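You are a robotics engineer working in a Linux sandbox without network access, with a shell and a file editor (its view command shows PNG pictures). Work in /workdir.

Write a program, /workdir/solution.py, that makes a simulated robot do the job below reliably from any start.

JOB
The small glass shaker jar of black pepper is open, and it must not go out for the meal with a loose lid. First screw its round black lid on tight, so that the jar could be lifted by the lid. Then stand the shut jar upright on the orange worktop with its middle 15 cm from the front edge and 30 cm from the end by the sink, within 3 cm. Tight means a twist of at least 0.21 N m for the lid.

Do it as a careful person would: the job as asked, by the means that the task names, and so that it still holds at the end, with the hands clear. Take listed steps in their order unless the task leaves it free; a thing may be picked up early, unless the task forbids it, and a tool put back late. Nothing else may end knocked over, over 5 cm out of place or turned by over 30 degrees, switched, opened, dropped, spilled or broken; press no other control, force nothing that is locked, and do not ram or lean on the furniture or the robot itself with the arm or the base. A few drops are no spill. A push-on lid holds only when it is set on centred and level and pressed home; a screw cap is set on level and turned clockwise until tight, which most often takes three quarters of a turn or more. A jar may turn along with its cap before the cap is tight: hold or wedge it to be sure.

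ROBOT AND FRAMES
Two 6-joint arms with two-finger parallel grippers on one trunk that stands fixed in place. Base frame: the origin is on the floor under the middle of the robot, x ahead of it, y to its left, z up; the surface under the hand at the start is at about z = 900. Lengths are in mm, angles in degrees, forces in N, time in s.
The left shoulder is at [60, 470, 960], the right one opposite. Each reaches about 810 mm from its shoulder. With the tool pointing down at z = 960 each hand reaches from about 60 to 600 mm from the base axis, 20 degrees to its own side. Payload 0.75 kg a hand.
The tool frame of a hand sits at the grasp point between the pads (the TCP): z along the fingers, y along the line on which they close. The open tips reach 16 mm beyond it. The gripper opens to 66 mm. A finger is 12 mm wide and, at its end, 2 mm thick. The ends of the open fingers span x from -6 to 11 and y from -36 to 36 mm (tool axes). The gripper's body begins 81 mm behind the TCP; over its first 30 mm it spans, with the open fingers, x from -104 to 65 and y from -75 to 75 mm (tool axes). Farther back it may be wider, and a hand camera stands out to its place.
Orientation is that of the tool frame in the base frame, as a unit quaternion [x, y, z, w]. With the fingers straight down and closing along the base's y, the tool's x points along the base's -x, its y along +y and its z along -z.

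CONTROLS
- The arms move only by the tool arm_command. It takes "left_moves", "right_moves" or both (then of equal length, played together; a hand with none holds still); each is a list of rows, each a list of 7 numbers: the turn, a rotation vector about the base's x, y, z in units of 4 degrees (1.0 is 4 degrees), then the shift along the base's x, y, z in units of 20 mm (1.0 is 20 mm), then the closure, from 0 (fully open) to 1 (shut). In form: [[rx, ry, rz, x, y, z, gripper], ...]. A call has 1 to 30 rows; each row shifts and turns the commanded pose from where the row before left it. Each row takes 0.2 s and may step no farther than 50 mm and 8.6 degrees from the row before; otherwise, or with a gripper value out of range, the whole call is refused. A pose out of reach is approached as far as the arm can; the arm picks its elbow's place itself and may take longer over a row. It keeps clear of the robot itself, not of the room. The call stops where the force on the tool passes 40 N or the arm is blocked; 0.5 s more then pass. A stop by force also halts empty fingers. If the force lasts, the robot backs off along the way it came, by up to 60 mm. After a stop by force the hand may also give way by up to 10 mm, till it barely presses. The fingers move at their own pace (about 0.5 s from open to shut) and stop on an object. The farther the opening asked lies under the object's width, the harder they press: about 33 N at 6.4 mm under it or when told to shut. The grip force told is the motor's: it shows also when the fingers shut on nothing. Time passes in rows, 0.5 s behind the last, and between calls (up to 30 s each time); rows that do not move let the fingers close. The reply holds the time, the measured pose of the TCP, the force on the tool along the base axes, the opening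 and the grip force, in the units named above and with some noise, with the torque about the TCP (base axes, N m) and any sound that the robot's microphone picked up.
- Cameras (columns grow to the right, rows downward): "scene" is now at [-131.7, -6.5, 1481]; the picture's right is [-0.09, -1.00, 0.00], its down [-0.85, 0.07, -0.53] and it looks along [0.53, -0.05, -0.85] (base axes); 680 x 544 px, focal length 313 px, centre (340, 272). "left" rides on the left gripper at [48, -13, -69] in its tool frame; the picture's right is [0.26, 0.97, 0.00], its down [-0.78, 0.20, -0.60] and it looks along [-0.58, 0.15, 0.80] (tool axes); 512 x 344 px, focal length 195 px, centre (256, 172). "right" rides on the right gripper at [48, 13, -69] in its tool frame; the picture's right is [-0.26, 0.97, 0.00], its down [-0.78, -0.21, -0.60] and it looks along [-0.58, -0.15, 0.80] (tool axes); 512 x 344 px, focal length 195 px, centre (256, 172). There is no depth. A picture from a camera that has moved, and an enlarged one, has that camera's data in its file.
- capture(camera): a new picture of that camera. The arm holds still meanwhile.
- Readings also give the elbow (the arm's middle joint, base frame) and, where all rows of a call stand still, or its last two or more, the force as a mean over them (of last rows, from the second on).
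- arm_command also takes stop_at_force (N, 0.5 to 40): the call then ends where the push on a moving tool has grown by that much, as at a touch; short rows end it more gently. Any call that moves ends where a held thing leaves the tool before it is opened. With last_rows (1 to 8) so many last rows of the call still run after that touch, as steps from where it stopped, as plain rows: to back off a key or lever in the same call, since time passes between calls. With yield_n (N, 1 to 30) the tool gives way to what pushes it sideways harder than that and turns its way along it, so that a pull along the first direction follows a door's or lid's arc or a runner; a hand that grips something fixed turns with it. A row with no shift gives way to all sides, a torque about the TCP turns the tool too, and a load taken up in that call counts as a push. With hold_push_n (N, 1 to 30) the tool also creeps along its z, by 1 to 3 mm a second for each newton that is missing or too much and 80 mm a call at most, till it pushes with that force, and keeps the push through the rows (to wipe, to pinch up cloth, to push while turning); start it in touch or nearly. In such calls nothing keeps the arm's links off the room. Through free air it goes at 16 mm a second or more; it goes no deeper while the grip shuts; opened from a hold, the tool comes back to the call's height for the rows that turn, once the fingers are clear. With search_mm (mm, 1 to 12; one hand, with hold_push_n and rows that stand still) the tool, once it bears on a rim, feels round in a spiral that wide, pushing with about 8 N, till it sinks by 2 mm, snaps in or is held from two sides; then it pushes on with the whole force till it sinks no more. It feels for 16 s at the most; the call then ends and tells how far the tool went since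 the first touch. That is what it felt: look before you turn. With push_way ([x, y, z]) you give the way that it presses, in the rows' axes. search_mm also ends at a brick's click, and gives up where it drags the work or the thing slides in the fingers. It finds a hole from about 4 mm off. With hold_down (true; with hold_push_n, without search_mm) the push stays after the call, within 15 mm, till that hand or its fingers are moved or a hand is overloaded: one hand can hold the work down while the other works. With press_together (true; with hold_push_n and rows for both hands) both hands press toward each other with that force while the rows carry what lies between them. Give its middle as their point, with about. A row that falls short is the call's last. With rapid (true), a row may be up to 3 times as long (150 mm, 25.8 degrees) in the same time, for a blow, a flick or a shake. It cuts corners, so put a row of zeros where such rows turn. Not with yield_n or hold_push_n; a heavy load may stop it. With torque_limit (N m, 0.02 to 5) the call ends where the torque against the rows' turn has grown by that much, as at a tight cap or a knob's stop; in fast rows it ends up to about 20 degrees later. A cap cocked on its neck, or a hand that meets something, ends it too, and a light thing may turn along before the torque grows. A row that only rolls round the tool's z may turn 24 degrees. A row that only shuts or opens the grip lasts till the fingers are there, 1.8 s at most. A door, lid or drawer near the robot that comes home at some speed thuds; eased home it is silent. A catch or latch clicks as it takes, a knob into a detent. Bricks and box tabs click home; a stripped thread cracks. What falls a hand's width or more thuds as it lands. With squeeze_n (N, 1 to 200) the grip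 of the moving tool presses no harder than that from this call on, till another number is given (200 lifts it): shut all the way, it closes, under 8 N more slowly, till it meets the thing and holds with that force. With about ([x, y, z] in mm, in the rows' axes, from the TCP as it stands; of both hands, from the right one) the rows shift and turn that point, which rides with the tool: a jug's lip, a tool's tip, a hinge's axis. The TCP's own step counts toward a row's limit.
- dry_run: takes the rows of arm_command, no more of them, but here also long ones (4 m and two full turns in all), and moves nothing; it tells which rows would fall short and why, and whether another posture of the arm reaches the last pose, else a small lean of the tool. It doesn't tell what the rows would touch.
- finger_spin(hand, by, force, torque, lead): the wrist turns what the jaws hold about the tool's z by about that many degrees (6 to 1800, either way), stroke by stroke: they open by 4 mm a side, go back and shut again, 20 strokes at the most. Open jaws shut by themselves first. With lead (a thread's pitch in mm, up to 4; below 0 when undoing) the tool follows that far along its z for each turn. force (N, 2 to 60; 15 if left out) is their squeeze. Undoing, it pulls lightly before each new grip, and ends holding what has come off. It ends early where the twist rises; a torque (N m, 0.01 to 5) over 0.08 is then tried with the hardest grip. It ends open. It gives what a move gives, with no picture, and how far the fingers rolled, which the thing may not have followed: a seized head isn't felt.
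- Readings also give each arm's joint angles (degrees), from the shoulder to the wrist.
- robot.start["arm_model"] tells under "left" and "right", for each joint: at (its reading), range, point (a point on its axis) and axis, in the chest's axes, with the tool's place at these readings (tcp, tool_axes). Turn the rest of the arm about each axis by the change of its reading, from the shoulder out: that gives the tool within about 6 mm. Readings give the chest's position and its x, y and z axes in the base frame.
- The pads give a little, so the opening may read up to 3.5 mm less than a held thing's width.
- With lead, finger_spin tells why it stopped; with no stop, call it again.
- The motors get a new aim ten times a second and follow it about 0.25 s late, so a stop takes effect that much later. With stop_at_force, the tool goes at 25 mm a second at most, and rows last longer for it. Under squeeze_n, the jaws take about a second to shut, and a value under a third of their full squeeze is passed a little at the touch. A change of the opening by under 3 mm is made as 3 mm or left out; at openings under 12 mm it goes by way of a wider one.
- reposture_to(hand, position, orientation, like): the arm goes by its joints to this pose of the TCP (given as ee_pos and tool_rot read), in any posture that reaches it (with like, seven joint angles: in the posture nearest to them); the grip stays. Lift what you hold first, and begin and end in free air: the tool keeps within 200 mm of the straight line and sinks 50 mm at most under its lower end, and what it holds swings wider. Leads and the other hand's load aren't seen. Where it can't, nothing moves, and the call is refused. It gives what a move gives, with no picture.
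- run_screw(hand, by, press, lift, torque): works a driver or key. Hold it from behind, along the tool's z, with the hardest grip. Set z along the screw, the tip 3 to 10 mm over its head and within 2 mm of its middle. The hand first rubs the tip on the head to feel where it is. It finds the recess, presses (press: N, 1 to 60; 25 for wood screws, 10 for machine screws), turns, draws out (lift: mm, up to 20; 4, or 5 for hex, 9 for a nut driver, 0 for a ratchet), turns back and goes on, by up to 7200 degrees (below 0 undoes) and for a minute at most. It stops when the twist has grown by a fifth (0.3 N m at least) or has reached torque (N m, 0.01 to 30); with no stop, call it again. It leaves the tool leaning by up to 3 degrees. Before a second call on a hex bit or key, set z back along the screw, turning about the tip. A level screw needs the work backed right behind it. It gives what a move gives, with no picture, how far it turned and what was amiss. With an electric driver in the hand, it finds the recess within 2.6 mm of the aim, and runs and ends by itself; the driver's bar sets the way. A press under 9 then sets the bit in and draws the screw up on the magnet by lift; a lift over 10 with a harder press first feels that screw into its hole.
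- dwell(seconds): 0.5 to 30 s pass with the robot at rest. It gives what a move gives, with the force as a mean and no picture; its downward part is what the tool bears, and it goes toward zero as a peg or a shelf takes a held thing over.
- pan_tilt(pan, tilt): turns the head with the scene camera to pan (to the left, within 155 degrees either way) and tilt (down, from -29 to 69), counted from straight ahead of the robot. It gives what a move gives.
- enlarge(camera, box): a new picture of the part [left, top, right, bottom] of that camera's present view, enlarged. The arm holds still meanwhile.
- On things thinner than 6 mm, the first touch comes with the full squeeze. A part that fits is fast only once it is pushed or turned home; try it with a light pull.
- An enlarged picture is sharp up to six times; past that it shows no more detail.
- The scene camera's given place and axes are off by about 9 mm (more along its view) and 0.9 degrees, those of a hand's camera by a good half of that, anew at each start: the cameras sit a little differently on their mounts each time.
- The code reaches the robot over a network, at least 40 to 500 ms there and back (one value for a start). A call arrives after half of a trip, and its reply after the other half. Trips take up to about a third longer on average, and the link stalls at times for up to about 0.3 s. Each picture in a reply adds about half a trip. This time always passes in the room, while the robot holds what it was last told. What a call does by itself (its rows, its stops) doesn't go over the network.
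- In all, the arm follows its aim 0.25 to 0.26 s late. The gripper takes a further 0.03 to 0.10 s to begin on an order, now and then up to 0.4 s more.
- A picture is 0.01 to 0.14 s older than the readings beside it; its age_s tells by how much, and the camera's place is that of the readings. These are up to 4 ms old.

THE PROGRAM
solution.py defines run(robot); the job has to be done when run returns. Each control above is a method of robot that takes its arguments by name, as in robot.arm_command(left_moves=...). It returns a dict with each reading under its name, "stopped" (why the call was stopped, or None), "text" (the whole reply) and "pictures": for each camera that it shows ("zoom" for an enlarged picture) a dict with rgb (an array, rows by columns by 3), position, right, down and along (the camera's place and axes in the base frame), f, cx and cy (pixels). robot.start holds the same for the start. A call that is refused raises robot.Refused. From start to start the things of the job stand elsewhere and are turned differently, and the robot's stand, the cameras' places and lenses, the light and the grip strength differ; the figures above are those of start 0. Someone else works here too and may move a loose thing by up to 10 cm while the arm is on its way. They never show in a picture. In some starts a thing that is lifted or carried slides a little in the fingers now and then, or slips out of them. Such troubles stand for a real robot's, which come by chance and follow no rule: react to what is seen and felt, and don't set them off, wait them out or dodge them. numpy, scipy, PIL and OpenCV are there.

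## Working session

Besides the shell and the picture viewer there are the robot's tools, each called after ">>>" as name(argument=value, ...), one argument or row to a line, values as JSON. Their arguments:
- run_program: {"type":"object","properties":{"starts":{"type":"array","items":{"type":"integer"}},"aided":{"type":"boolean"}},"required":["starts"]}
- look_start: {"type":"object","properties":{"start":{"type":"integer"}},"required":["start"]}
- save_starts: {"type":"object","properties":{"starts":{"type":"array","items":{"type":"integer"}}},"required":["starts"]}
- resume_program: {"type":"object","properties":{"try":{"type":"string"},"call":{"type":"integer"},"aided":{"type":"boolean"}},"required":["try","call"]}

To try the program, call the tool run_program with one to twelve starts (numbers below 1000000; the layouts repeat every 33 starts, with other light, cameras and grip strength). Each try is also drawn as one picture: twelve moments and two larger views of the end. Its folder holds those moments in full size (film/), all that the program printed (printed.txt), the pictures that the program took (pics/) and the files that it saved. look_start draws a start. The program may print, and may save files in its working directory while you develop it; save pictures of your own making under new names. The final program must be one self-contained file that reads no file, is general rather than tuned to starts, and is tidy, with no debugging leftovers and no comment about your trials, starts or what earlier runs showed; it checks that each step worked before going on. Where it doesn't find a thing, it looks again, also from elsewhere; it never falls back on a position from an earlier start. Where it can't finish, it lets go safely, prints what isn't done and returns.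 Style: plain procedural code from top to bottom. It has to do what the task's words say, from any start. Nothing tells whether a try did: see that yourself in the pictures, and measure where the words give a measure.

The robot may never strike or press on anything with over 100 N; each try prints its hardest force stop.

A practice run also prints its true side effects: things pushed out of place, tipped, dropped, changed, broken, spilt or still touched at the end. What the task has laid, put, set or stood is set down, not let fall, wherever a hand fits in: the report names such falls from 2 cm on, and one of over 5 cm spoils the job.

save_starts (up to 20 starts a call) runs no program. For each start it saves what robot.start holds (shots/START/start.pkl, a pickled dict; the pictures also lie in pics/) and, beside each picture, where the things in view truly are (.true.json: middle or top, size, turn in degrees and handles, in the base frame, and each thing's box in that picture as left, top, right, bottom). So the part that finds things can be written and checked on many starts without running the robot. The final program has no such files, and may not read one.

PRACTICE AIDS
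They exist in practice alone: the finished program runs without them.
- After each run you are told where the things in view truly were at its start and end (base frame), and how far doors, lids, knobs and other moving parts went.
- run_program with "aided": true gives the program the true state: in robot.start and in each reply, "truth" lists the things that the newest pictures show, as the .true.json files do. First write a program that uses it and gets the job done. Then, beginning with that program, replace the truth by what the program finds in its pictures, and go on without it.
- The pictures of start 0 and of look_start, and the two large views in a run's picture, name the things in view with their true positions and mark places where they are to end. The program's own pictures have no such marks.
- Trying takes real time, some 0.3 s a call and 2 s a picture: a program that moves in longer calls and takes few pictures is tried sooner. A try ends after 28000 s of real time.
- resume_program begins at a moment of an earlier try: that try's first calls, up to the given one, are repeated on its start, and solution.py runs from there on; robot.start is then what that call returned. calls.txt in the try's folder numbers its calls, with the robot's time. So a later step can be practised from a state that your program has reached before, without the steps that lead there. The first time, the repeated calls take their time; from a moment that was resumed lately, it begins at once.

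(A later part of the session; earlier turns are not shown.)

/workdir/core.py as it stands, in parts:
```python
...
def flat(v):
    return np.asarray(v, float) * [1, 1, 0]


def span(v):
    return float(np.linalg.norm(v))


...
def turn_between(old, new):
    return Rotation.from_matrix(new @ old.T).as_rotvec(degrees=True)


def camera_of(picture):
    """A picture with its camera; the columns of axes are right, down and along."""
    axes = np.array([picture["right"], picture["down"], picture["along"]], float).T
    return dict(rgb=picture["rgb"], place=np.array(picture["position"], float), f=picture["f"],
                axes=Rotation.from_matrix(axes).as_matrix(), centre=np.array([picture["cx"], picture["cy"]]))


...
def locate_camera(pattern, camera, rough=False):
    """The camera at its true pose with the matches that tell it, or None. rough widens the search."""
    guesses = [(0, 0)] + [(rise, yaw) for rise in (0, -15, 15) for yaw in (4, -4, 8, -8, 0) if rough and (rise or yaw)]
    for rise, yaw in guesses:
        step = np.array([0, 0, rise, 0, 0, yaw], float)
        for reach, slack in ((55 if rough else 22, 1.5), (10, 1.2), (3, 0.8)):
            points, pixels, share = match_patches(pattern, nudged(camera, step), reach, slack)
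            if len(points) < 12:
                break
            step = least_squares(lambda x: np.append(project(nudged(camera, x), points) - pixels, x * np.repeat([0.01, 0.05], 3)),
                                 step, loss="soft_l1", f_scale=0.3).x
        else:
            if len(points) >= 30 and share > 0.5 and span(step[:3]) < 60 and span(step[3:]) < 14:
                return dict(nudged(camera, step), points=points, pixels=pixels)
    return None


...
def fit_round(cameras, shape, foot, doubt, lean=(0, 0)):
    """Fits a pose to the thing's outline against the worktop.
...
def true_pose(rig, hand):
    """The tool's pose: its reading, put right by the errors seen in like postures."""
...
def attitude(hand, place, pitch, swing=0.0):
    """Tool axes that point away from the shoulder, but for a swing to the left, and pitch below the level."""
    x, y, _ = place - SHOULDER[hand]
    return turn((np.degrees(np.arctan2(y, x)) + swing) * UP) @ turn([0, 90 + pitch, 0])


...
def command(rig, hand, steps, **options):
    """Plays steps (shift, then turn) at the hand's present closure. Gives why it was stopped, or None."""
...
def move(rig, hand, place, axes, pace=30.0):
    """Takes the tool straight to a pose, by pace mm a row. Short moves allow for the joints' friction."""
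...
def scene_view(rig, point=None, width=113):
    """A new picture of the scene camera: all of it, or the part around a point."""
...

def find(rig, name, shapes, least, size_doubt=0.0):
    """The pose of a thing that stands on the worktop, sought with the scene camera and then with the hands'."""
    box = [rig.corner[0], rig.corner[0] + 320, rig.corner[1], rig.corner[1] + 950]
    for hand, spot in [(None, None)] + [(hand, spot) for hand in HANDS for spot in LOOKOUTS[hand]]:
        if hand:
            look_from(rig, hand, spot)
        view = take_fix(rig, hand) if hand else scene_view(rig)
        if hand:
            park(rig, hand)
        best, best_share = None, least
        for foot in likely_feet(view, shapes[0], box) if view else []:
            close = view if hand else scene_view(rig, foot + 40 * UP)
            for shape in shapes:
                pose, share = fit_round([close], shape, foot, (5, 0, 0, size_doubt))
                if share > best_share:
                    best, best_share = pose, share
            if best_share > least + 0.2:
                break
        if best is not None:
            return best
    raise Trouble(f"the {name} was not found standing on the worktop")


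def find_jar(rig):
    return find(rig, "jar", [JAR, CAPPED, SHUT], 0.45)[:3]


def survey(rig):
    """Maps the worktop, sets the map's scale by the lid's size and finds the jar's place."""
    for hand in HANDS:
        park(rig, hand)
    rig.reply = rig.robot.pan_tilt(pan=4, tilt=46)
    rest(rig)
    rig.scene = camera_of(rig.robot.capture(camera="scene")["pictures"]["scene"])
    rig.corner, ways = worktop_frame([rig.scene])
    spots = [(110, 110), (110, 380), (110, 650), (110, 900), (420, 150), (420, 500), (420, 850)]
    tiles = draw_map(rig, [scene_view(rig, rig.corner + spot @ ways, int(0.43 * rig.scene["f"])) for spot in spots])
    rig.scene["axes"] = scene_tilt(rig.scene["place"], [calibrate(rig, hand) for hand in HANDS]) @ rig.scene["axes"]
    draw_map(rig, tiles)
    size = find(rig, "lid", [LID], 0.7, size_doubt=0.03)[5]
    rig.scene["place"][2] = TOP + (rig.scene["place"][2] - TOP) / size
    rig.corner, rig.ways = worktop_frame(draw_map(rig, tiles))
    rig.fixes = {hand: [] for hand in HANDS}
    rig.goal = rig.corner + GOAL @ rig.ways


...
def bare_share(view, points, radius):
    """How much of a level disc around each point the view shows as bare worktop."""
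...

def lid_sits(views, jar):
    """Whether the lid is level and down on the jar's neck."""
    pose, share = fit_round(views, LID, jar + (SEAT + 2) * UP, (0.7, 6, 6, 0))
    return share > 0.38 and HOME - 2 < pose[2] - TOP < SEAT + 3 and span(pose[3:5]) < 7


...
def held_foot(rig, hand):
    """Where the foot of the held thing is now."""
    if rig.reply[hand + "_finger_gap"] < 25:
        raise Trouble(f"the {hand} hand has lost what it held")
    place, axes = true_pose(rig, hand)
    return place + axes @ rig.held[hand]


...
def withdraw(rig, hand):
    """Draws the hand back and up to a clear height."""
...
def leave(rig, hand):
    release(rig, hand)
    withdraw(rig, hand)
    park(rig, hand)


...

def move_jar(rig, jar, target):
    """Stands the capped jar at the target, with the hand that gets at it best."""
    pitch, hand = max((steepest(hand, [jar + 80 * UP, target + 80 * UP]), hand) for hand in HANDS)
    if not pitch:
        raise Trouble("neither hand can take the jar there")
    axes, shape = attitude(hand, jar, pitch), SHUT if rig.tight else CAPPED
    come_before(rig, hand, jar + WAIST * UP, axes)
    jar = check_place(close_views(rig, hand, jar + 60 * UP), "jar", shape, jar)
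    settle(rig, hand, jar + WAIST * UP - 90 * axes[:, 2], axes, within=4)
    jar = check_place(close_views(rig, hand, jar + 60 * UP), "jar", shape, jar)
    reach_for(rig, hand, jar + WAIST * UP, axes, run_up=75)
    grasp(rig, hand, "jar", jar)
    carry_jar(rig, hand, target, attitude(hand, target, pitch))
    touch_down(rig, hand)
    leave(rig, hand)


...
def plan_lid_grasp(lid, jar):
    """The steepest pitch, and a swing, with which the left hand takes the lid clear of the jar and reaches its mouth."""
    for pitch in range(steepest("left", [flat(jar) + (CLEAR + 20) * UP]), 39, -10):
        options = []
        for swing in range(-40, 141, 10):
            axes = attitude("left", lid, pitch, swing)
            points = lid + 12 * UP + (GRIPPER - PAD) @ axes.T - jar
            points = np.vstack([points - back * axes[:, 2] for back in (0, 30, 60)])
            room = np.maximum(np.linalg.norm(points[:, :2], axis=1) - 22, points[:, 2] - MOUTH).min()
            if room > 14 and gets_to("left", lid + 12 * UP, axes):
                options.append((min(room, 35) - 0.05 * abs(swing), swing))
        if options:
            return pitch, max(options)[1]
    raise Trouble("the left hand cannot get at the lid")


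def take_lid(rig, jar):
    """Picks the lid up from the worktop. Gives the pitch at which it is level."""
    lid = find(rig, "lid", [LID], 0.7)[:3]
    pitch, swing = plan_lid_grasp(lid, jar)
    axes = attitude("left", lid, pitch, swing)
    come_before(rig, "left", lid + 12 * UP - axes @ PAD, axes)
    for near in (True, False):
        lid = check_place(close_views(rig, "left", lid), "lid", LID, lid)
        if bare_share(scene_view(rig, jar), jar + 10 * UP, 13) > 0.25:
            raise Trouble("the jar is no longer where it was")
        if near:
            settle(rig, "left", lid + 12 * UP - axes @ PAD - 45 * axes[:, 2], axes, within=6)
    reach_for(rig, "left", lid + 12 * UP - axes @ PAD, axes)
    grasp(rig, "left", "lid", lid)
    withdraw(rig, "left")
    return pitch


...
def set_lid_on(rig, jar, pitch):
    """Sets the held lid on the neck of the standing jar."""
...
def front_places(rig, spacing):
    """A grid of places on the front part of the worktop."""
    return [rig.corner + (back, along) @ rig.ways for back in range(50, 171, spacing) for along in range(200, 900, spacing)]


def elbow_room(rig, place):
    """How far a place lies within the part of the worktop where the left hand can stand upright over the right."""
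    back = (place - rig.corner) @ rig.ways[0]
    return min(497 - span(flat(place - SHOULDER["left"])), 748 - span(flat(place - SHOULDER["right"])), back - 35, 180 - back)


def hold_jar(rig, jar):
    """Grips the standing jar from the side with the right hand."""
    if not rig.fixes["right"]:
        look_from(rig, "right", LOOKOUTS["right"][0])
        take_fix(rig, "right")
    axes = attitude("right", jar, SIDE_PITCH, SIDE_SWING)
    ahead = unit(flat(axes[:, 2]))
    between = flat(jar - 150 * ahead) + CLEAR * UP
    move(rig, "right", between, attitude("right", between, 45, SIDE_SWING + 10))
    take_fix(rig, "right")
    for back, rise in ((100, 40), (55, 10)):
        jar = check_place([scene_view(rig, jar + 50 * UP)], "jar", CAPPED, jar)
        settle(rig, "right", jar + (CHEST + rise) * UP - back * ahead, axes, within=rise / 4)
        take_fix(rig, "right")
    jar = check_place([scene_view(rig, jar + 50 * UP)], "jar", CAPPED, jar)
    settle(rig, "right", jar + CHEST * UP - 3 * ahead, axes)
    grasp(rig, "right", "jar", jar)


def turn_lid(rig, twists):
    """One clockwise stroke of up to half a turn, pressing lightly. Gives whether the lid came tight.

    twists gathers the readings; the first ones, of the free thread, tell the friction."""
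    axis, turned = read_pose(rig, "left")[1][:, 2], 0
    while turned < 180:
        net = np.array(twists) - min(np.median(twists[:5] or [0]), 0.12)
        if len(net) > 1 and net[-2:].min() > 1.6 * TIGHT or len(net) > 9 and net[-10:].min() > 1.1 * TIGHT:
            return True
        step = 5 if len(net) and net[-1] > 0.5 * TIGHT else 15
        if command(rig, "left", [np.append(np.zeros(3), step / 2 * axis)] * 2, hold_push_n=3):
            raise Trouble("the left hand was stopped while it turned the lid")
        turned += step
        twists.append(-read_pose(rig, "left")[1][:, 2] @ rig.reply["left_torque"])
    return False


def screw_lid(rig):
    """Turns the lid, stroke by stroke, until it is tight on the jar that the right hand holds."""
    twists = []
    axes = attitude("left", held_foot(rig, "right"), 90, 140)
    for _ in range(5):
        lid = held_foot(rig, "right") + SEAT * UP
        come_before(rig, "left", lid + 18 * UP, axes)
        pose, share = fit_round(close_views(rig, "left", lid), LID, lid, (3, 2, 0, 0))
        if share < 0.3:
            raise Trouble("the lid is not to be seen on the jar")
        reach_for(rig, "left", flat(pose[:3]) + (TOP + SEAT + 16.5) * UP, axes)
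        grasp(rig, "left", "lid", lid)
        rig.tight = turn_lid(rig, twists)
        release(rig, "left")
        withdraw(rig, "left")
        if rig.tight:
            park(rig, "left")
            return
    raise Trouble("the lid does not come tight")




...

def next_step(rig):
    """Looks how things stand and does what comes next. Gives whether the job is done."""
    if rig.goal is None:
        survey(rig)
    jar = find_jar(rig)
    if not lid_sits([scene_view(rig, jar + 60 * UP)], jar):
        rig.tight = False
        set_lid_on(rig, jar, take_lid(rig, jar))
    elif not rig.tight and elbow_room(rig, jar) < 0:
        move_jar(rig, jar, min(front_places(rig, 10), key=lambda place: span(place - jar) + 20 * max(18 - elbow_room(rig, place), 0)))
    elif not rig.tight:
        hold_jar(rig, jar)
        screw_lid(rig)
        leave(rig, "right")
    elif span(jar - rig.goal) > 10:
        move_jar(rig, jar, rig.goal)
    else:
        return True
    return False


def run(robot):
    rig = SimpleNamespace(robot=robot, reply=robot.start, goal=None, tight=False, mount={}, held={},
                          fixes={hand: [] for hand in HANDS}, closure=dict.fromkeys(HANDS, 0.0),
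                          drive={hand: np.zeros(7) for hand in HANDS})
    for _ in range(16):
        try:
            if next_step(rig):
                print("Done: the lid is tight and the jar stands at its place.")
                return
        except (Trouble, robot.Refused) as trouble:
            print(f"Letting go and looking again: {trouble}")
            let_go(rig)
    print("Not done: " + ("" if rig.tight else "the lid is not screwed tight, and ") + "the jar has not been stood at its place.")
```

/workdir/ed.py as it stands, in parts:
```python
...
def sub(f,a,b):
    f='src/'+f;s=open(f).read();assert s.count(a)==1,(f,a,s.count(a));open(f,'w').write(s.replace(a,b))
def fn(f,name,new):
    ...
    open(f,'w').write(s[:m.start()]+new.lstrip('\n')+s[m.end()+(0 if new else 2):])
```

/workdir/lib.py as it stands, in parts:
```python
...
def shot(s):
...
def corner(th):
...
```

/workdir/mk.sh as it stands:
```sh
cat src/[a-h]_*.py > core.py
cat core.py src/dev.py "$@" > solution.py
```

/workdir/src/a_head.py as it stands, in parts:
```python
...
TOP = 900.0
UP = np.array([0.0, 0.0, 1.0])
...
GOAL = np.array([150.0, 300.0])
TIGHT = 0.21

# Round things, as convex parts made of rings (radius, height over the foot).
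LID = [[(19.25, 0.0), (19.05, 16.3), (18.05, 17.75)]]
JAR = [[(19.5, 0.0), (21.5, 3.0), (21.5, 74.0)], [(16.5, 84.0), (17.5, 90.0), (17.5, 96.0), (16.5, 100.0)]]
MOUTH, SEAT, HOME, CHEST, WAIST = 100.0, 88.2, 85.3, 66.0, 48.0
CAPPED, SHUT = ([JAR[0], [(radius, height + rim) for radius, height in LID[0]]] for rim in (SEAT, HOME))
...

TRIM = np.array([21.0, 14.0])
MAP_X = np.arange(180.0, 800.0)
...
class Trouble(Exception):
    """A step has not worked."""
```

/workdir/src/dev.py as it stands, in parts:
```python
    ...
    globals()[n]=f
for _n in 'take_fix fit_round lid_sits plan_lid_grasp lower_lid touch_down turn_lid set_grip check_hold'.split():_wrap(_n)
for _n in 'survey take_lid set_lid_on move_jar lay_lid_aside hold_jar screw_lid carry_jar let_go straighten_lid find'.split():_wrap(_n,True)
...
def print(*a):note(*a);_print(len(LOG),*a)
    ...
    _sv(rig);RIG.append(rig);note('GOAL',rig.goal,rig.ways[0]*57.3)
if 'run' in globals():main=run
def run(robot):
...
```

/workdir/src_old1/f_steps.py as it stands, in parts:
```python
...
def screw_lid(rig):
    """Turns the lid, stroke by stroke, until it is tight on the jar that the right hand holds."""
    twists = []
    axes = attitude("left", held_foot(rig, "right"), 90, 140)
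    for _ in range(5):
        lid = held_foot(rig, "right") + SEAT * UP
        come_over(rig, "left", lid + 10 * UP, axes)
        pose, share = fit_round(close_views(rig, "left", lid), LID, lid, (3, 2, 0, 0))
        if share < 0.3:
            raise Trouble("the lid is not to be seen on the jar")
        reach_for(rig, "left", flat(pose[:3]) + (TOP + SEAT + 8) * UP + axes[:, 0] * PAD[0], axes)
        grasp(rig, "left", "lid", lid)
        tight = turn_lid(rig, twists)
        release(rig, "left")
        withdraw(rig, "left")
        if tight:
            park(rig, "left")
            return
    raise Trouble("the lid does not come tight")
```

```bash
cd /workdir && cp -r src src_old2 && python3 - <<'E'
from ed import *
sub('a_head.py','TRIM = np.array([21.0, 14.0])','TRIM = np.array([24.0, 23.0])')
sub('a_head.py','TIGHT = 0.21\n','TIGHT = 0.21\nSTROKE = 150\n')
fn('e_arm.py','settle','''
def settle(rig, hand, place, axes, within=1.5, slack=(1, 1, 1.7)):
    """Moves until the tool rests within so many mm of the pose; slack widens that along the tool's axes."""
    for _ in range(8):
        move(rig, hand, place, axes, pace=15.0)
        now, now_axes = true_pose(rig, hand)
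        miss = span((now - place) @ axes / slack)
        if miss < within and span(turn_between(now_axes, axes)) < 0.3 + 0.3 * within * slack[0]:
            return
    if miss > within + 3.5:
        raise Trouble(f"the {hand} hand did not get to its place")
''')
sub('f_steps.py','''def find(rig, name, shapes, least, size_doubt=0.0):
    """The pose of a thing that stands on the worktop, sought with the scene camera and then with the hands'."""''',
'''def find(rig, shapes, least, size_doubt=0.0):
    """The pose of a thing that stands on the worktop, or None. The scene camera looks first, then the hands' do."""''')
sub('f_steps.py','''    raise Trouble(f"the {name} was not found standing on the worktop")
''','''    return None
''')
fn('f_steps.py','find_jar','''
def find_jar(rig):
    """Where the jar stands, and its shape: CAPPED or SHUT if the lid is level and down on its neck, else JAR."""
    pose = find(rig, [JAR, CAPPED, SHUT], 0.42)
    if pose is None:
        raise Trouble("the jar was not found standing on the worktop")
    views = [scene_view(rig, pose[:3] + 60 * UP)]
    foot = fit_round(views, JAR[:1], pose[:3], (6, 0, 0, 0))[0][:3]
    lid, share = fit_round(views, LID, foot + (SEAT + 2) * UP, (0.3, 6, 0, 0))
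    if share > 0.52 and HOME - 2.3 < lid[2] - TOP < SEAT + 2.3:
        return pose[:3], SHUT if lid[2] - TOP < HOME + 1.3 else CAPPED
    return pose[:3], JAR
''')
sub('f_steps.py','''    size = find(rig, "lid", [LID], 0.7, size_doubt=0.03)[5]
    rig.scene["place"][2] = TOP + (rig.scene["place"][2] - TOP) / size
''','''    lid = find(rig, [LID], 0.7, size_doubt=0.03)
    if lid is None:
        raise Trouble("the lid was not found on the worktop")
    rig.scene["place"][2] = TOP + (rig.scene["place"][2] - TOP) / lid[5]
''')
fn('f_steps.py','lid_sits','')
sub('f_steps.py','''def move_jar(rig, jar, target):
    """Stands the capped jar at the target, with the hand that gets at it best."""''','''def move_jar(rig, jar, shape, target):
    """Stands the jar at the target, with the hand that gets at it best."""''')
sub('f_steps.py','''    axes, shape = attitude(hand, jar, pitch), SHUT if rig.tight else CAPPED
''','''    axes = attitude(hand, jar, pitch)
''')
sub('f_steps.py','''    """The steepest pitch, and a swing, with which the left hand takes the lid clear of the jar and reaches its mouth."""''',
'''    """The steepest pitch (or 0), and a swing, with which the left hand takes the lid clear of the jar and reaches its mouth."""''')
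sub('f_steps.py','''    raise Trouble("the left hand cannot get at the lid")
''','''    return 0, 0
''')
sub('f_steps.py','''def take_lid(rig, jar):
    """Picks the lid up from the worktop. Gives the pitch at which it is level."""
    lid = find(rig, "lid", [LID], 0.7)[:3]
    pitch, swing = plan_lid_grasp(lid, jar)
    axes = attitude("left", lid, pitch, swing)
''','''def take_lid(rig, lid, jar, axes):
    """Picks the lid up from the worktop."""
''')
sub('f_steps.py','''    withdraw(rig, "left")
    return pitch
''','''    withdraw(rig, "left")
''')
sub('f_steps.py','''def hold_jar(rig, jar):''','''def work_place(rig, jar, lid=None):
    """A bare place nearby where both hands can work on the jar, and where it is not in the way of a loose lid."""
    places = [place for place in front_places(rig, 12) if elbow_room(rig, place) > 10]
    costs = [span(place - jar) + 20 * max(18 - elbow_room(rig, place), 0) for place in places]
    costs -= 200 * bare_share(scene_view(rig), places, 30)
    for index, place in enumerate(places if lid is not None else []):
        gap = min(span(jar + share * (place - jar) - lid) for share in np.linspace(0.1, 1, 20))
        costs[index] += 100 * max(65 - gap, 0) - 10 * plan_lid_grasp(lid, place)[0]
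    return places[np.argmin(costs)]


def cap_jar(rig, jar):
    """Puts the lid on the open jar, or clears the way for that."""
    pose = find(rig, [LID], 0.7)
    if pose is None:
        raise Trouble("the lid was not found")
    lid = pose[:3]
    pitch, swing = plan_lid_grasp(lid, jar)
    if pitch:
        take_lid(rig, lid, jar, attitude("left", lid, pitch, swing))
        set_lid_on(rig, jar, pitch)
    else:
        move_jar(rig, jar, JAR, work_place(rig, jar, lid))


def hold_jar(rig, jar):''')
sub('f_steps.py','''    for back, rise in ((100, 40), (55, 10)):''','''    for back, rise in ((100, 40), (55, 16)):''')
sub('f_steps.py','''    settle(rig, "right", jar + CHEST * UP - 3 * ahead, axes)
''','''    settle(rig, "right", jar + CHEST * UP - 3 * ahead, axes, within=1.7, slack=(2.3, 1, 2.3))
    for _ in range(6):
        if rig.reply["right_contact_force"][2] < 1:
            command(rig, "right", [[0, 0, -2, 0, 0, 0]])
''')
sub('f_steps.py','''    """Grips the standing jar from the side with the right hand."""''','''    """Grips the standing jar from the side with the right hand, which bears down a little so as not to lift it."""''')
sub('f_steps.py','One clockwise stroke of up to half a turn, pressing lightly.','One clockwise stroke, pressing lightly.')
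sub('f_steps.py','while turned < 180:','while turned < STROKE:')
sub('f_steps.py','held_foot(rig, "right"), 90, 140)','held_foot(rig, "right"), 90, STROKE + 15)')
sub('f_steps.py','''flat(pose[:3]) + (TOP + SEAT + 16.5) * UP, axes)''','''pose[:3] + 19.5 * UP, axes)''')
sub('f_steps.py','''        rig.tight = turn_lid(rig, twists)
''','''        tight = turn_lid(rig, twists)
''')
sub('f_steps.py','''        if rig.tight:
            park''','''        if tight:
            park''')
sub('f_steps.py','''    for _ in range(5):
        lid = held''','''    for _ in range(6):
        lid = held''')
fn('g_run.py','next_step','''
def next_step(rig):
    """Looks how things stand and does what comes next. Gives whether the job is done."""
    if rig.goal is None:
        survey(rig)
    jar, shape = find_jar(rig)
    rig.tight = shape is not JAR and rig.tightenings >= (1 if shape is SHUT else 2)
    if shape is JAR:
        rig.tightenings = 0
        cap_jar(rig, jar)
    elif not rig.tight and elbow_room(rig, jar) < 0:
        move_jar(rig, jar, shape, work_place(rig, jar))
    elif not rig.tight:
        hold_jar(rig, jar)
        screw_lid(rig)
        rig.tightenings += 1
        leave(rig, "right")
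    elif span(jar - rig.goal) > 10:
        rig.tightenings = 2
        move_jar(rig, jar, SHUT, rig.goal)
    else:
        return True
    return False
''')
sub('g_run.py','tight=False, mount','tight=False, tightenings=0, mount')
sub('dev.py',"fit_round lid_sits plan_lid_grasp lower_lid","fit_round find_jar work_place lower_lid")
sub('dev.py',"if 'run' in globals():main=run",'''_lg=let_go;NLG=[0]
def let_go(rig):
    _lg(rig);NLG[0]+=1
    if NLG[0]>=4:raise RuntimeError('dev cap')
if 'run' in globals():main=run''')
E
sh mk.sh; python3 - <<'E'
import sys,time;sys.path.insert(0,'/workdir')
from lib import *
import core
from core import *
core.scene_view=lambda rig:rig.scene
for s in (1,2,16,3,9):
    st,th=shot(s);c=np.append(corner(th),900.)
    rig=SimpleNamespace(corner=c,ways=np.eye(3)[:2],scene=camera_of(st['pictures']['scene']))
    jar=flat(th['spice jar']['centre'])+900*UP;lid=flat(th['lid']['centre'])+900*UP
    t=time.time();p=work_place(rig,jar,lid);print(s,jar,lid,p,plan_lid_grasp(lid,jar),plan_lid_grasp(lid,p),time.time()-t,work_place(rig,jar))
E
```

```text
1 [406.  64. 900.] [430. -14. 900.] [412. 148. 900.] (0, 0) (60, 30) 0.059632301330566406 [412. 148. 900.]
2 [308. 125. 900.] [364.  50. 900.] [312. 200. 900.] (0, 0) (80, 0) 0.2953145503997803 [312.  80. 900.]
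16 [320. 113. 900.] [330.  40. 900.] [312. 180. 900.] (40, 80) (80, 0) 0.2608070373535156 [312. 180. 900.]
3 [314. 250. 900.] [330. 176. 900.] [300. 224. 900.] (90, 110) (80, 140) 0.2082052230834961 [312. 212. 900.]
9 [471. 139. 900.] [380.  32. 900.] [422. 158. 900.] (70, 0) (80, -20) 0.12044835090637207 [422. 158. 900.]
```

```bash
cd /workdir && sh mk.sh && python3 -c "import solution" && grep -n "def " src/f_steps.py src/g_run.py && ls runs | tail -3
```

```text
src/f_steps.py:1:def look_from(rig, hand, spot):
src/f_steps.py:6:def park(rig, hand):
src/f_steps.py:13:def calibrate(rig, hand):
src/f_steps.py:30:def find(rig, shapes, least, size_doubt=0.0):
src/f_steps.py:53:def find_jar(rig):
src/f_steps.py:66:def survey(rig):
src/f_steps.py:87:def close_views(rig, hand, point):
src/f_steps.py:92:def bare_share(view, points, radius):
src/f_steps.py:102:def check_place(views, name, shape, foot):
src/f_steps.py:112:def come_before(rig, hand, place, axes):
src/f_steps.py:120:def reach_for(rig, hand, place, axes, run_up=20.0):
src/f_steps.py:126:def grasp(rig, hand, name, foot):
src/f_steps.py:135:def held_foot(rig, hand):
src/f_steps.py:143:def check_hold(rig, hand, shape, views, axes):
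src/f_steps.py:156:def touch_down(rig, hand):
src/f_steps.py:170:def release(rig, hand):
src/f_steps.py:177:def withdraw(rig, hand):
src/f_steps.py:187:def leave(rig, hand):
src/f_steps.py:193:def carry_jar(rig, hand, target, axes):
src/f_steps.py:208:def move_jar(rig, jar, shape, target):
src/f_steps.py:227:def plan_lid_grasp(lid, jar):
src/f_steps.py:243:def take_lid(rig, lid, jar, axes):
src/f_steps.py:257:def lower_lid(rig, mouth):
src/f_steps.py:274:def set_lid_on(rig, jar, pitch):
src/f_steps.py:293:def front_places(rig, spacing):
src/f_steps.py:298:def elbow_room(rig, place):
src/f_steps.py:304:def work_place(rig, jar, lid=None):
src/f_steps.py:315:def cap_jar(rig, jar):
src/f_steps.py:329:def hold_jar(rig, jar):
src/f_steps.py:351:def turn_lid(rig, twists):
src/f_steps.py:368:def screw_lid(rig):
src/g_run.py:3:def lay_lid_aside(rig):
src/g_run.py:15:def let_go(rig):
src/g_run.py:32:def next_step(rig):
src/g_run.py:56:def run(robot):
026_start3
026_start30
026_start9
```

>>> run_program(
  starts=[1,2,4,5,6,11,12,13,30],
  aided=true,
)

```text
start 1: the program ran to its end; ended at 411 s after 306 calls; force stops 0; side effects: none; picture: runs/027_start1/film.png
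truly, at the start (base frame, mm): spice jar middle [406.0, 64.0, 950.0], turned 158.0 degrees; right end of the worktop top [760.0, -70.0, 900.0], turned -90.0 degrees; lid middle [430.0, -14.0, 909.0], turned -90.0 degrees
truly, at the end (base frame, mm): spice jar middle [503.0, -100.0, 950.0], turned 144.0 degrees; right end of the worktop top [760.0, -70.0, 900.0], turned -90.0 degrees; olive bowl middle [690.0, 460.0, 920.0], turned -90.0 degrees; lid middle [503.0, -100.0, 995.0], turned -37.0 degrees; anchovy dish middle [679.0, 565.0, 911.0], turned -90.0 degrees
truly, parts that move: top right unit drawer slides from 0 (shut) to 475 (open) mm: 0 at the start, 0 to 0 on the way, 0 at the end; second right unit drawer slides from 0 (shut) to 475 (open) mm: 0 at the start, 0 to 0 on the way, 0 at the end
229    # 229 arm_command ["left hand out of reach, approached as far as the arm can: row 1 (row 1: the arm can't take that pose from this posture; short by 0.0 mm and 3.0 degrees)"]
306 Done: the lid is tight and the jar stands at its place.

start 2: the program ran to its end; ended at 256 s after 252 calls; force stops 0; side effects: none; picture: runs/027_start2/film.png
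truly, at the start (base frame, mm): spice jar middle [308.0, 125.0, 950.0], turned -133.0 degrees; right end of the worktop top [660.0, 30.0, 900.0], turned -90.0 degrees; lid middle [364.0, 50.0, 909.0], turned -90.0 degrees; top right unit drawer middle [493.0, -50.0, 780.0], slid to 0.0 (shut 0.0, open 475.0); mixing bowl middle [660.0, 120.0, 950.0], turned -90.0 degrees; steel cup middle [609.0, 491.0, 916.0], turned -90.0 degrees; wooden spoon middle [665.0, 305.0, 908.0], turned 10.0 degrees; fork middle [620.0, -35.0, 911.0], turned -2.0 degrees; spoon middle [620.0, -85.0, 909.0], turned 3.0 degrees; olive bowl middle [590.0, 560.0, 920.0], turned -90.0 degrees
truly, at the end (base frame, mm): spice jar middle [402.0, -1.0, 950.0], turned -132.0 degrees; right end of the worktop top [660.0, 30.0, 900.0], turned -90.0 degrees; olive middle [589.0, 578.0, 926.0], turned -11.0 degrees; olive bowl middle [590.0, 560.0, 920.0], turned -90.0 degrees; steel cup middle [609.0, 491.0, 916.0], turned -90.0 degrees; anchovy fillet middle [579.0, 659.0, 912.0], turned -93.0 degrees; anchovy dish middle [579.0, 665.0, 911.0], turned -90.0 degrees; mint bowl middle [663.0, 537.0, 920.0], turned -90.0 degrees; mayonnaise bowl middle [644.0, 615.0, 923.0], turned -90.0 degrees; garlic dish middle [650.0, 659.0, 956.0], turned -90.0 degrees; gherkin bowl middle [585.0, 743.0, 920.0], turned -90.0 degrees
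truly, parts that move: top right unit drawer slides from 0 (shut) to 475 (open) mm: 0 at the start, 0 to 0 on the way, 0 at the end; second right unit drawer slides from 0 (shut) to 475 (open) mm: 0 at the start, 0 to 0 on the way, 0 at the end
252 Done: the lid is tight and the jar stands at its place.

start 4: the program ran to its end; ended at 261 s after 225 calls; force stops 0; side effects: none; picture: runs/027_start4/film.png
truly, at the start (base frame, mm): spice jar middle [292.0, 125.0, 950.0], turned 35.0 degrees; right end of the worktop top [660.0, -20.0, 900.0], turned -90.0 degrees; lid middle [298.0, 0.0, 909.0], turned -90.0 degrees; top right unit drawer middle [493.0, -100.0, 780.0], slid to 0.0 (shut 0.0, open 475.0); fork middle [620.0, -85.0, 911.0], turned -2.0 degrees; mixing bowl middle [660.0, 70.0, 950.0], turned -90.0 degrees; spoon middle [620.0, -135.0, 909.0], turned 3.0 degrees; steel cup middle [609.0, 441.0, 916.0], turned -90.0 degrees; wooden spoon middle [665.0, 255.0, 908.0], turned 10.0 degrees
truly, at the end (base frame, mm): spice jar middle [402.0, -50.0, 950.0], turned 13.0 degrees; right end of the worktop top [660.0, -20.0, 900.0], turned -90.0 degrees; olive bowl middle [590.0, 510.0, 920.0], turned -90.0 degrees; steel cup middle [609.0, 441.0, 916.0], turned -90.0 degrees; anchovy dish middle [579.0, 615.0, 911.0], turned -90.0 degrees; anchovy fillet middle [579.0, 609.0, 912.0], turned -93.0 degrees; mayonnaise bowl middle [644.0, 565.0, 923.0], turned -90.0 degrees; garlic dish middle [650.0, 610.0, 956.0], turned -90.0 degrees; gherkin bowl middle [585.0, 693.0, 920.0], turned -90.0 degrees; mint bowl middle [663.0, 487.0, 920.0], turned -90.0 degrees
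truly, parts that move: top right unit drawer slides from 0 (shut) to 475 (open) mm: 0 at the start, 0 to 0 on the way, 0 at the end; second right unit drawer slides from 0 (shut) to 475 (open) mm: 0 at the start, 0 to 0 on the way, 0 at the end
225 Done: the lid is tight and the jar stands at its place.

start 5: the program ran to its end; ended at 270 s after 266 calls; force stops 0; side effects: none; picture: runs/027_start5/film.png
truly, at the start (base frame, mm): spice jar middle [342.0, 355.0, 950.0], turned -63.0 degrees; right end of the worktop top [660.0, 80.0, 900.0], turned -90.0 degrees; lid middle [330.0, 147.0, 909.0], turned -90.0 degrees
truly, at the end (base frame, mm): spice jar middle [403.0, 50.0, 950.0], turned -95.0 degrees; right end of the worktop top [660.0, 80.0, 900.0], turned -90.0 degrees; steel cup middle [609.0, 541.0, 916.0], turned -90.0 degrees; olive bowl middle [590.0, 610.0, 920.0], turned -90.0 degrees; anchovy dish middle [579.0, 715.0, 911.0], turned -90.0 degrees; mint bowl middle [663.0, 587.0, 920.0], turned -90.0 degrees; mayonnaise bowl middle [644.0, 665.0, 923.0], turned -90.0 degrees; garlic dish middle [650.0, 710.0, 956.0], turned -90.0 degrees; wooden spoon middle [665.0, 355.0, 908.0], turned 10.0 degrees
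truly, parts that move: top right unit drawer slides from 0 (shut) to 475 (open) mm: 0 at the start, 0 to 0 on the way, 0 at the end; second right unit drawer slides from 0 (shut) to 475 (open) mm: 0 at the start, 0 to 0 on the way, 0 at the end
266 Done: the lid is tight and the jar stands at its place.

start 6: the program ran to its end; ended at 313 s after 265 calls; force stops 0; side effects: none; picture: runs/027_start6/film.png
truly, at the start (base frame, mm): spice jar middle [303.0, 328.0, 950.0], turned -108.0 degrees; right end of the worktop top [660.0, 30.0, 900.0], turned -90.0 degrees; olive middle [593.0, 537.0, 931.0], turned 0.0 degrees; olive middle [579.0, 559.0, 927.0], turned -82.0 degrees; steel cup middle [609.0, 491.0, 916.0], turned -90.0 degrees; olive bowl middle [590.0, 560.0, 920.0], turned -90.0 degrees; olive middle [589.0, 579.0, 926.0], turned -11.0 degrees; olive middle [598.0, 562.0, 921.0], turned -96.0 degrees; olive middle [611.0, 558.0, 926.0], turned -92.0 degrees; lid middle [330.0, 116.0, 909.0], turned -90.0 degrees; mint bowl middle [663.0, 537.0, 920.0], turned -90.0 degrees; anchovy fillet middle [579.0, 659.0, 912.0], turned -93.0 degrees; anchovy dish middle [579.0, 665.0, 911.0], turned -90.0 degrees; mayonnaise bowl middle [644.0, 615.0, 923.0], turned -90.0 degrees; wooden spoon middle [665.0, 305.0, 908.0], turned 10.0 degrees; garlic dish middle [650.0, 660.0, 956.0], turned -90.0 degrees
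truly, at the end (base frame, mm): spice jar middle [400.0, -1.0, 950.0], turned -132.0 degrees; right end of the worktop top [660.0, 30.0, 900.0], turned -90.0 degrees; olive bowl middle [590.0, 560.0, 920.0], turned -90.0 degrees; steel cup middle [609.0, 491.0, 916.0], turned -90.0 degrees; anchovy fillet middle [579.0, 659.0, 912.0], turned -93.0 degrees; anchovy dish middle [579.0, 665.0, 911.0], turned -90.0 degrees; mint bowl middle [663.0, 537.0, 920.0], turned -90.0 degrees; mayonnaise bowl middle [644.0, 615.0, 923.0], turned -90.0 degrees; garlic dish middle [650.0, 660.0, 956.0], turned -90.0 degrees; gherkin bowl middle [585.0, 743.0, 920.0], turned -90.0 degrees; onion bowl middle [651.0, 703.0, 923.0], turned -90.0 degrees
truly, parts that move: top right unit drawer slides from 0 (shut) to 475 (open) mm: 0 at the start, 0 to 0 on the way, 0 at the end; second right unit drawer slides from 0 (shut) to 475 (open) mm: 0 at the start, 0 to 0 on the way, 0 at the end; right middle cupboard door turns from 0 (shut) to 108 (open) degrees: 0 at the start, 0 to 0 on the way, 0 at the end
265 Done: the lid is tight and the jar stands at its place.

start 11: the program ran to its end; ended at 347 s after 256 calls; force stops 0; side effects: none; picture: runs/027_start11/film.png
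truly, at the start (base frame, mm): spice jar middle [390.0, 279.0, 950.0], turned -33.0 degrees; right end of the worktop top [660.0, 30.0, 900.0], turned -90.0 degrees; olive middle [593.0, 537.0, 931.0], turned 0.0 degrees; olive middle [579.0, 559.0, 927.0], turned -82.0 degrees; olive middle [589.0, 579.0, 926.0], turned -11.0 degrees; olive bowl middle [590.0, 560.0, 920.0], turned -90.0 degrees; steel cup middle [609.0, 491.0, 916.0], turned -90.0 degrees; olive middle [598.0, 562.0, 921.0], turned -96.0 degrees; lid middle [330.0, 192.0, 909.0], turned -90.0 degrees; olive middle [611.0, 558.0, 926.0], turned -92.0 degrees; anchovy fillet middle [565.0, 660.0, 912.0], turned -91.0 degrees; anchovy fillet middle [586.0, 652.0, 909.0], turned -93.0 degrees; anchovy fillet middle [584.0, 656.0, 914.0], turned -90.0 degrees; anchovy fillet middle [579.0, 659.0, 912.0], turned -93.0 degrees; anchovy dish middle [579.0, 665.0, 911.0], turned -90.0 degrees; anchovy fillet middle [583.0, 669.0, 913.0], turned -88.0 degrees
truly, at the end (base frame, mm): spice jar middle [400.0, -3.0, 950.0], turned -70.0 degrees; right end of the worktop top [660.0, 30.0, 900.0], turned -90.0 degrees; olive bowl middle [590.0, 560.0, 920.0], turned -90.0 degrees; steel cup middle [609.0, 491.0, 916.0], turned -90.0 degrees; anchovy dish middle [579.0, 665.0, 911.0], turned -90.0 degrees; mint bowl middle [663.0, 537.0, 920.0], turned -90.0 degrees; mayonnaise bowl middle [644.0, 615.0, 923.0], turned -90.0 degrees; garlic dish middle [650.0, 660.0, 956.0], turned -90.0 degrees; gherkin bowl middle [585.0, 743.0, 920.0], turned -90.0 degrees
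truly, parts that move: top right unit drawer slides from 0 (shut) to 475 (open) mm: 0 at the start, 0 to 0 on the way, 0 at the end; second right unit drawer slides from 0 (shut) to 475 (open) mm: 0 at the start, 0 to 0 on the way, 0 at the end
256 Done: the lid is tight and the jar stands at its place.

start 12: the program ran to its end; ended at 336 s after 279 calls; force stops 1, the hardest at 40 N; side effects: none; picture: runs/027_start12/film.png
truly, at the start (base frame, mm): spice jar middle [425.0, 175.0, 950.0], turned -64.0 degrees; right end of the worktop top [710.0, -120.0, 900.0], turned -90.0 degrees; lid middle [380.0, 69.0, 909.0], turned -90.0 degrees; olive middle [643.0, 387.0, 931.0], turned 0.0 degrees; olive middle [629.0, 409.0, 927.0], turned -82.0 degrees; steel cup middle [659.0, 341.0, 916.0], turned -90.0 degrees; olive bowl middle [640.0, 410.0, 920.0], turned -90.0 degrees; olive middle [639.0, 429.0, 926.0], turned -11.0 degrees; olive middle [648.0, 412.0, 921.0], turned -96.0 degrees; olive middle [661.0, 408.0, 926.0], turned -92.0 degrees; anchovy fillet middle [636.0, 502.0, 909.0], turned -93.0 degrees; anchovy fillet middle [634.0, 506.0, 914.0], turned -90.0 degrees; anchovy dish middle [629.0, 515.0, 911.0], turned -90.0 degrees; anchovy fillet middle [629.0, 509.0, 912.0], turned -93.0 degrees; top right unit drawer middle [543.0, -200.0, 780.0], slid to 0.0 (shut 0.0, open 475.0); anchovy fillet middle [633.0, 519.0, 913.0], turned -88.0 degrees
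truly, at the end (base frame, mm): spice jar middle [449.0, -154.0, 950.0], turned -83.0 degrees; right end of the worktop top [710.0, -120.0, 900.0], turned -90.0 degrees; lid middle [449.0, -154.0, 995.0], turned -88.0 degrees; top right unit drawer middle [543.0, -200.0, 780.0], slid to 0.0 (shut 0.0, open 475.0); fork middle [670.0, -185.0, 911.0], turned -2.0 degrees; spoon middle [670.0, -235.0, 909.0], turned 3.0 degrees; mixing bowl middle [710.0, -30.0, 950.0], turned -90.0 degrees; anchovy dish middle [629.0, 515.0, 911.0], turned -90.0 degrees; anchovy fillet middle [629.0, 509.0, 912.0], turned -93.0 degrees; olive bowl middle [640.0, 410.0, 920.0], turned -90.0 degrees; second right unit drawer middle [543.0, -200.0, 636.0], slid to 0.0 (shut 0.0, open 475.0); gherkin bowl middle [635.0, 593.0, 920.0], turned -90.0 degrees; steel cup middle [659.0, 341.0, 916.0], turned -90.0 degrees; garlic dish middle [700.0, 510.0, 956.0], turned -90.0 degrees; mayonnaise bowl middle [694.0, 465.0, 923.0], turned -90.0 degrees; chilli sauce dish middle [692.0, 594.0, 957.0], turned -90.0 degrees
truly, parts that move: top right unit drawer slides from 0 (shut) to 475 (open) mm: 0 at the start, 0 to 0 on the way, 0 at the end; second right unit drawer slides from 0 (shut) to 475 (open) mm: 0 at the start, 0 to 0 on the way, 0 at the end
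ar: 1, the hardest at 40 N']
235    # 235 arm_command ['stops so far: 1, the hardest at 40 N']
236    # 236 arm_command ['stops so far: 1, the hardest at 40 N']
237    # 237 arm_command ['stops so far: 1, the hardest at 40 N']
238    # 238 arm_command ['stops so far: 1, the hardest at 40 N']
239    # 239 arm_command ['stops so far: 1, the hardest at 40 N']
240    # 240 arm_command ['stops so far: 1, the hardest at 40 N']
241    # 241 dwell ['stops so far: 1, the hardest at 40 N']
244    # 244 arm_command ['stops so far: 1, the hardest at 40 N']
245    # 245 dwell ['stops so far: 1, the hardest at 40 N']
248    # 248 arm_command ['stops so far: 1, the hardest at 40 N']
249    # 249 arm_command ['stops so far: 1, the hardest at 40 N']
250    # 250 dwell ['stops so far: 1, the hardest at 40 N']
253    # 253 arm_command ['stops so far: 1, the hardest at 40 N']
254    # 254 dwell ['stops so far: 1, the hardest at 40 N']
257    # 257 arm_command ['stops so far: 1, the hardest at 40 N']
258    # 258 dwell ['stops so far: 1, the hardest at 40 N']
261    # 261 arm_command ['right hand out of reach, approached as far as the arm can: row 6 (row 6: joint 4 at its end (1 is at the shoulder); short by 3.0 mm and 0.0 degrees)', 'stops so far: 1, the hardest at 40 N']
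262    # 262 dwell ['stops so far: 1, the hardest at 40 N']
265    # 265 arm_command ['stops so far: 1, the hardest at 40 N']
266    # 266 arm_command ['stops so far: 1, the hardest at 40 N']
267    # 267 arm_command ['stops so far: 1, the hardest at 40 N']
268    # 268 arm_command ['stops so far: 1, the hardest at 40 N']
269    # 269 arm_command ['stops so far: 1, the hardest at 40 N']
270    # 270 arm_command ['stops so far: 1, the hardest at 40 N']
271    # 271 arm_command ['stops so far: 1, the hardest at 40 N']
272    # 272 arm_command ['stops so far: 1, the hardest at 40 N']
273    # 273 arm_command ['stops so far: 1, the hardest at 40 N']
274    # 274 arm_command ['stops so far: 1, the hardest at 40 N']
275    # 275 arm_command ["right hand out of reach, approached as far as the arm can: row 1 (row 1: the arm can't take that pose from this posture; short by 6.0 mm and 0.0 degrees)", 'stops so far: 1, the hardest at 40 N']
276    # 276 arm_command ["right hand out of reach, approached as far as the arm can: row 1 (row 1: the arm can't take that pose from this posture; short by 36.0 mm and 7.0 degrees)", 'stops so far: 1, the hardest at 40 N']
279 Done: the lid is tight and the jar stands at its place.

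start 13: the program ran to its end; ended at 145 s after 114 calls; force stops 0; side effects: none; picture: runs/027_start13/film.png
truly, at the start (base frame, mm): spice jar middle [404.0, 139.0, 950.0], turned 118.0 degrees; right end of the worktop top [710.0, 30.0, 900.0], turned -90.0 degrees; lid middle [380.0, 19.0, 909.0], turned -90.0 degrees; top right unit drawer middle [543.0, -50.0, 780.0], slid to 0.0 (shut 0.0, open 475.0); mixing bowl middle [710.0, 120.0, 950.0], turned -90.0 degrees
truly, at the end (base frame, mm): spice jar middle [404.0, 139.0, 950.0], turned 118.0 degrees; right end of the worktop top [710.0, 30.0, 900.0], turned -90.0 degrees; olive middle [629.0, 559.0, 927.0], turned -82.0 degrees; olive middle [643.0, 537.0, 931.0], turned 0.0 degrees; olive middle [639.0, 579.0, 926.0], turned -11.0 degrees; olive bowl middle [640.0, 560.0, 920.0], turned -90.0 degrees; olive middle [648.0, 562.0, 921.0], turned -96.0 degrees; steel cup middle [659.0, 491.0, 916.0], turned -90.0 degrees; olive middle [661.0, 558.0, 926.0], turned -92.0 degrees; anchovy fillet middle [615.0, 660.0, 912.0], turned -91.0 degrees; anchovy fillet middle [634.0, 656.0, 914.0], turned -90.0 degrees; anchovy fillet middle [636.0, 652.0, 909.0], turned -93.0 degrees; anchovy dish middle [629.0, 665.0, 911.0], turned -90.0 degrees; anchovy fillet middle [624.0, 676.0, 914.0], turned -90.0 degrees; anchovy fillet middle [629.0, 659.0, 912.0], turned -93.0 degrees; anchovy fillet middle [633.0, 669.0, 913.0], turned -88.0 degrees
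truly, parts that move: top right unit drawer slides from 0 (shut) to 475 (open) mm: 0 at the start, 0 to 0 on the way, 0 at the end
25 Letting go and looking again: the right hand's camera could not be located
53 Letting go and looking again: the right hand's camera could not be located
81 Letting go and looking again: the right hand's camera could not be located
109 Letting go and looking again: the right hand's camera could not be located
114  "solution.py", line 572, in calibrate
    raise Trouble(f"the {hand} hand's camera could not be located")
<run_path>.Trouble: the right hand's camera could not be located

During handling of the above exception, another exception occurred:

Traceback (most recent call last):
  File "solution.py", line 1060, in run
    try: main(Spy(robot))
         ~~~~^^^^^^^^^^^^
  File "solution.py", line 1000, in run
    let_go(rig)
    ~~~~~~^^^^^
  File "solution.py", line 1057, in let_go
    if NLG[0]>=4:raise RuntimeError('dev cap')
                 ^^^^^^^^^^^^^^^^^^^^^^^^^^^^^
RuntimeError: dev cap

start 30: the program ran to its end; ended at 242 s after 225 calls; force stops 0; side effects: none; picture: runs/027_start30/film.png
truly, at the start (base frame, mm): spice jar middle [357.0, 71.0, 950.0], turned -38.0 degrees; right end of the worktop top [660.0, -170.0, 900.0], turned -90.0 degrees; lid middle [330.0, -112.0, 909.0], turned -90.0 degrees; top right unit drawer middle [493.0, -250.0, 780.0], slid to 0.0 (shut 0.0, open 475.0); fork middle [620.0, -235.0, 911.0], turned -2.0 degrees; spoon middle [620.0, -285.0, 909.0], turned 3.0 degrees; mixing bowl middle [660.0, -80.0, 950.0], turned -90.0 degrees; steel cup middle [609.0, 291.0, 916.0], turned -90.0 degrees; wooden spoon middle [665.0, 105.0, 908.0], turned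 10.0 degrees
truly, at the end (base frame, mm): spice jar middle [404.0, -197.0, 950.0], turned -63.0 degrees; right end of the worktop top [660.0, -170.0, 900.0], turned -90.0 degrees; lid middle [404.0, -197.0, 995.0], turned -26.0 degrees; anchovy fillet middle [574.0, 476.0, 914.0], turned -90.0 degrees; anchovy dish middle [579.0, 465.0, 911.0], turned -90.0 degrees; anchovy fillet middle [579.0, 459.0, 912.0], turned -93.0 degrees; gherkin piece middle [584.0, 563.0, 931.0], turned 54.0 degrees; gherkin piece middle [589.0, 550.0, 928.0], turned -69.0 degrees; olive middle [589.0, 378.0, 926.0], turned -11.0 degrees; gherkin bowl middle [585.0, 543.0, 920.0], turned -90.0 degrees; gherkin piece middle [597.0, 562.0, 930.0], turned 23.0 degrees; olive bowl middle [590.0, 360.0, 920.0], turned -90.0 degrees; olive middle [611.0, 358.0, 926.0], turned -93.0 degrees; garlic dish middle [650.0, 459.0, 956.0], turned -90.0 degrees; chilli sauce dish middle [642.0, 544.0, 957.0], turned -90.0 degrees; mayonnaise bowl middle [644.0, 415.0, 923.0], turned -90.0 degrees
truly, parts that move: top right unit drawer slides from 0 (shut) to 475 (open) mm: 0 at the start, 0 to 0 on the way, 0 at the end; second right unit drawer slides from 0 (shut) to 475 (open) mm: 0 at the start, 0 to 0 on the way, 0 at the end
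225 Done: the lid is tight and the jar stands at its place.
```

```bash
cd /workdir && python3 ev.py 027; grep -n "#" runs/027_start12/notes.txt | head -5 | cut -c1-300; ls runs/027_start13/pics | head -40
```

```text
027_start1 306 err [3. 0.] lidz 995.0 maxtilt 3 F31 tw [['0.35', '0.42', '0.49']] low [' [ 0.4  0.1 -0.1]'] DONE
027_start2 252 err [ 2. -1.] lidz 995.0 maxtilt 1 F29 tw [['0.36', '0.39', '0.46']] low [' [ 0.4  0.3 -4.5]'] DONE
027_start4 225 err [2. 0.] lidz 995.0 maxtilt 3 F31 tw [['0.39', '0.45', '0.51']] low [' [ 0.2  0.5 -0.1]'] DONE
027_start5 266 err [3. 0.] lidz 995.0 maxtilt 1 F35 tw [['0.39', '0.42', '0.47']] low [' [-0.   0.4 -3.2]'] DONE
027_start6 265 err [ 0. -1.] lidz 995.0 maxtilt 1 F31 tw [['0.39', '0.43', '0.51']] low [' [-0.1  0.1 -3.4]'] DONE
027_start11 256 err [ 0. -3.] lidz 994.0 maxtilt 2 F29 tw [['0.38', '0.49', '0.58']] low [' [ 0.1 -0.4 -2.9]'] DONE
      45 SLID lid [ 0.6 -0.9  3.4] tilt 1
      46 SLID lid [ 3.5 -0.3 -0.9] tilt 3
      93 SLID spice jar [ 0.2  1.1 17.4] tilt 2
027_start12 279 err [-1. -4.] lidz 995.0 maxtilt 2 F36 tw [['0.36', '0.46', '0.42']] low [' [-1.2  1.1 -4.2]'] DONE
      201 Letting go and looking again: the right arm was stopped on its way (stopped in row 3 (right hand): the force on the tool passed its limit at 40 N (the readings are from after the stop); the commanded pose is now the measured one)
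      253 SLID spice jar [ 5.2  3.3 -0.4] tilt 1
      257 SLID spice jar [ 9.1 -3.5 -0.5] tilt 1
      261 SLID spice jar [ 0.1 -3.6 -0.1] tilt 1
      272 FELL spice jar [ 450. -153.  961.]->[ 450. -154.  950.] tilt 1
027_start13 114 err [-46. 139.] lidz 909.0 maxtilt 0 F27 tw [] low [] FAIL
      25 Letting go and looking again: the right hand's camera could not be located
      53 Letting go and looking again: the right hand's camera could not be located
      81 Letting go and looking again: the right hand's camera could not be located
      109 Letting go and looking again: the right hand's camera could not be located
          if NLG[0]>=4:raise RuntimeError('dev cap')
027_start30 225 err [4. 3.] lidz 995.0 maxtilt 3 F29 tw [['0.32', '0.46', '0.47']] low [' [-0.4  0.  -3.7]'] DONE
      49 SLID lid [ 0.6 -0.4  4.9] tilt 1
69:133    # 133 arm_command ["left hand out of reach, approached as far as the arm can: row 1 (row 1: the arm can't take that pose from this posture; short by 0.0 mm and 3.0 degrees)"]
77:163    # 163 arm_command ["left hand out of reach, approached as far as the arm can: row 1 (row 1: the arm can't take that pose from this posture; short by 0.0 mm and 3.0 degrees)"]
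104:201    # 201 arm_command ['stops so far: 1, the hardest at 40 N', 'stopped in row 3 (right hand): the force on the tool passed its limit at 40 N (the readings are from after the stop); the commanded pose is now the measured one']
107:202    # 202 arm_command ['stops so far: 1, the hardest at 40 N']
109:203    # 203 arm_command ['stops so far: 1, the hardest at 40 N']
000_left.json
000_left.png
000_right.json
000_right.png
000_scene.json
000_scene.png
006_scene.json
006_scene.png
007_zoom.json
007_zoom.png
008_zoom.json
008_zoom.png
009_zoom.json
009_zoom.png
010_zoom.json
010_zoom.png
011_zoom.json
011_zoom.png
012_zoom.json
012_zoom.png
013_zoom.json
013_zoom.png
017_left.json
017_left.png
022_right.json
022_right.png
026_right.json
026_right.png
029_right.json
029_right.png
039_scene.json
039_scene.png
040_zoom.json
040_zoom.png
041_zoom.json
041_zoom.png
042_zoom.json
042_zoom.png
043_zoom.json
043_zoom.png
```

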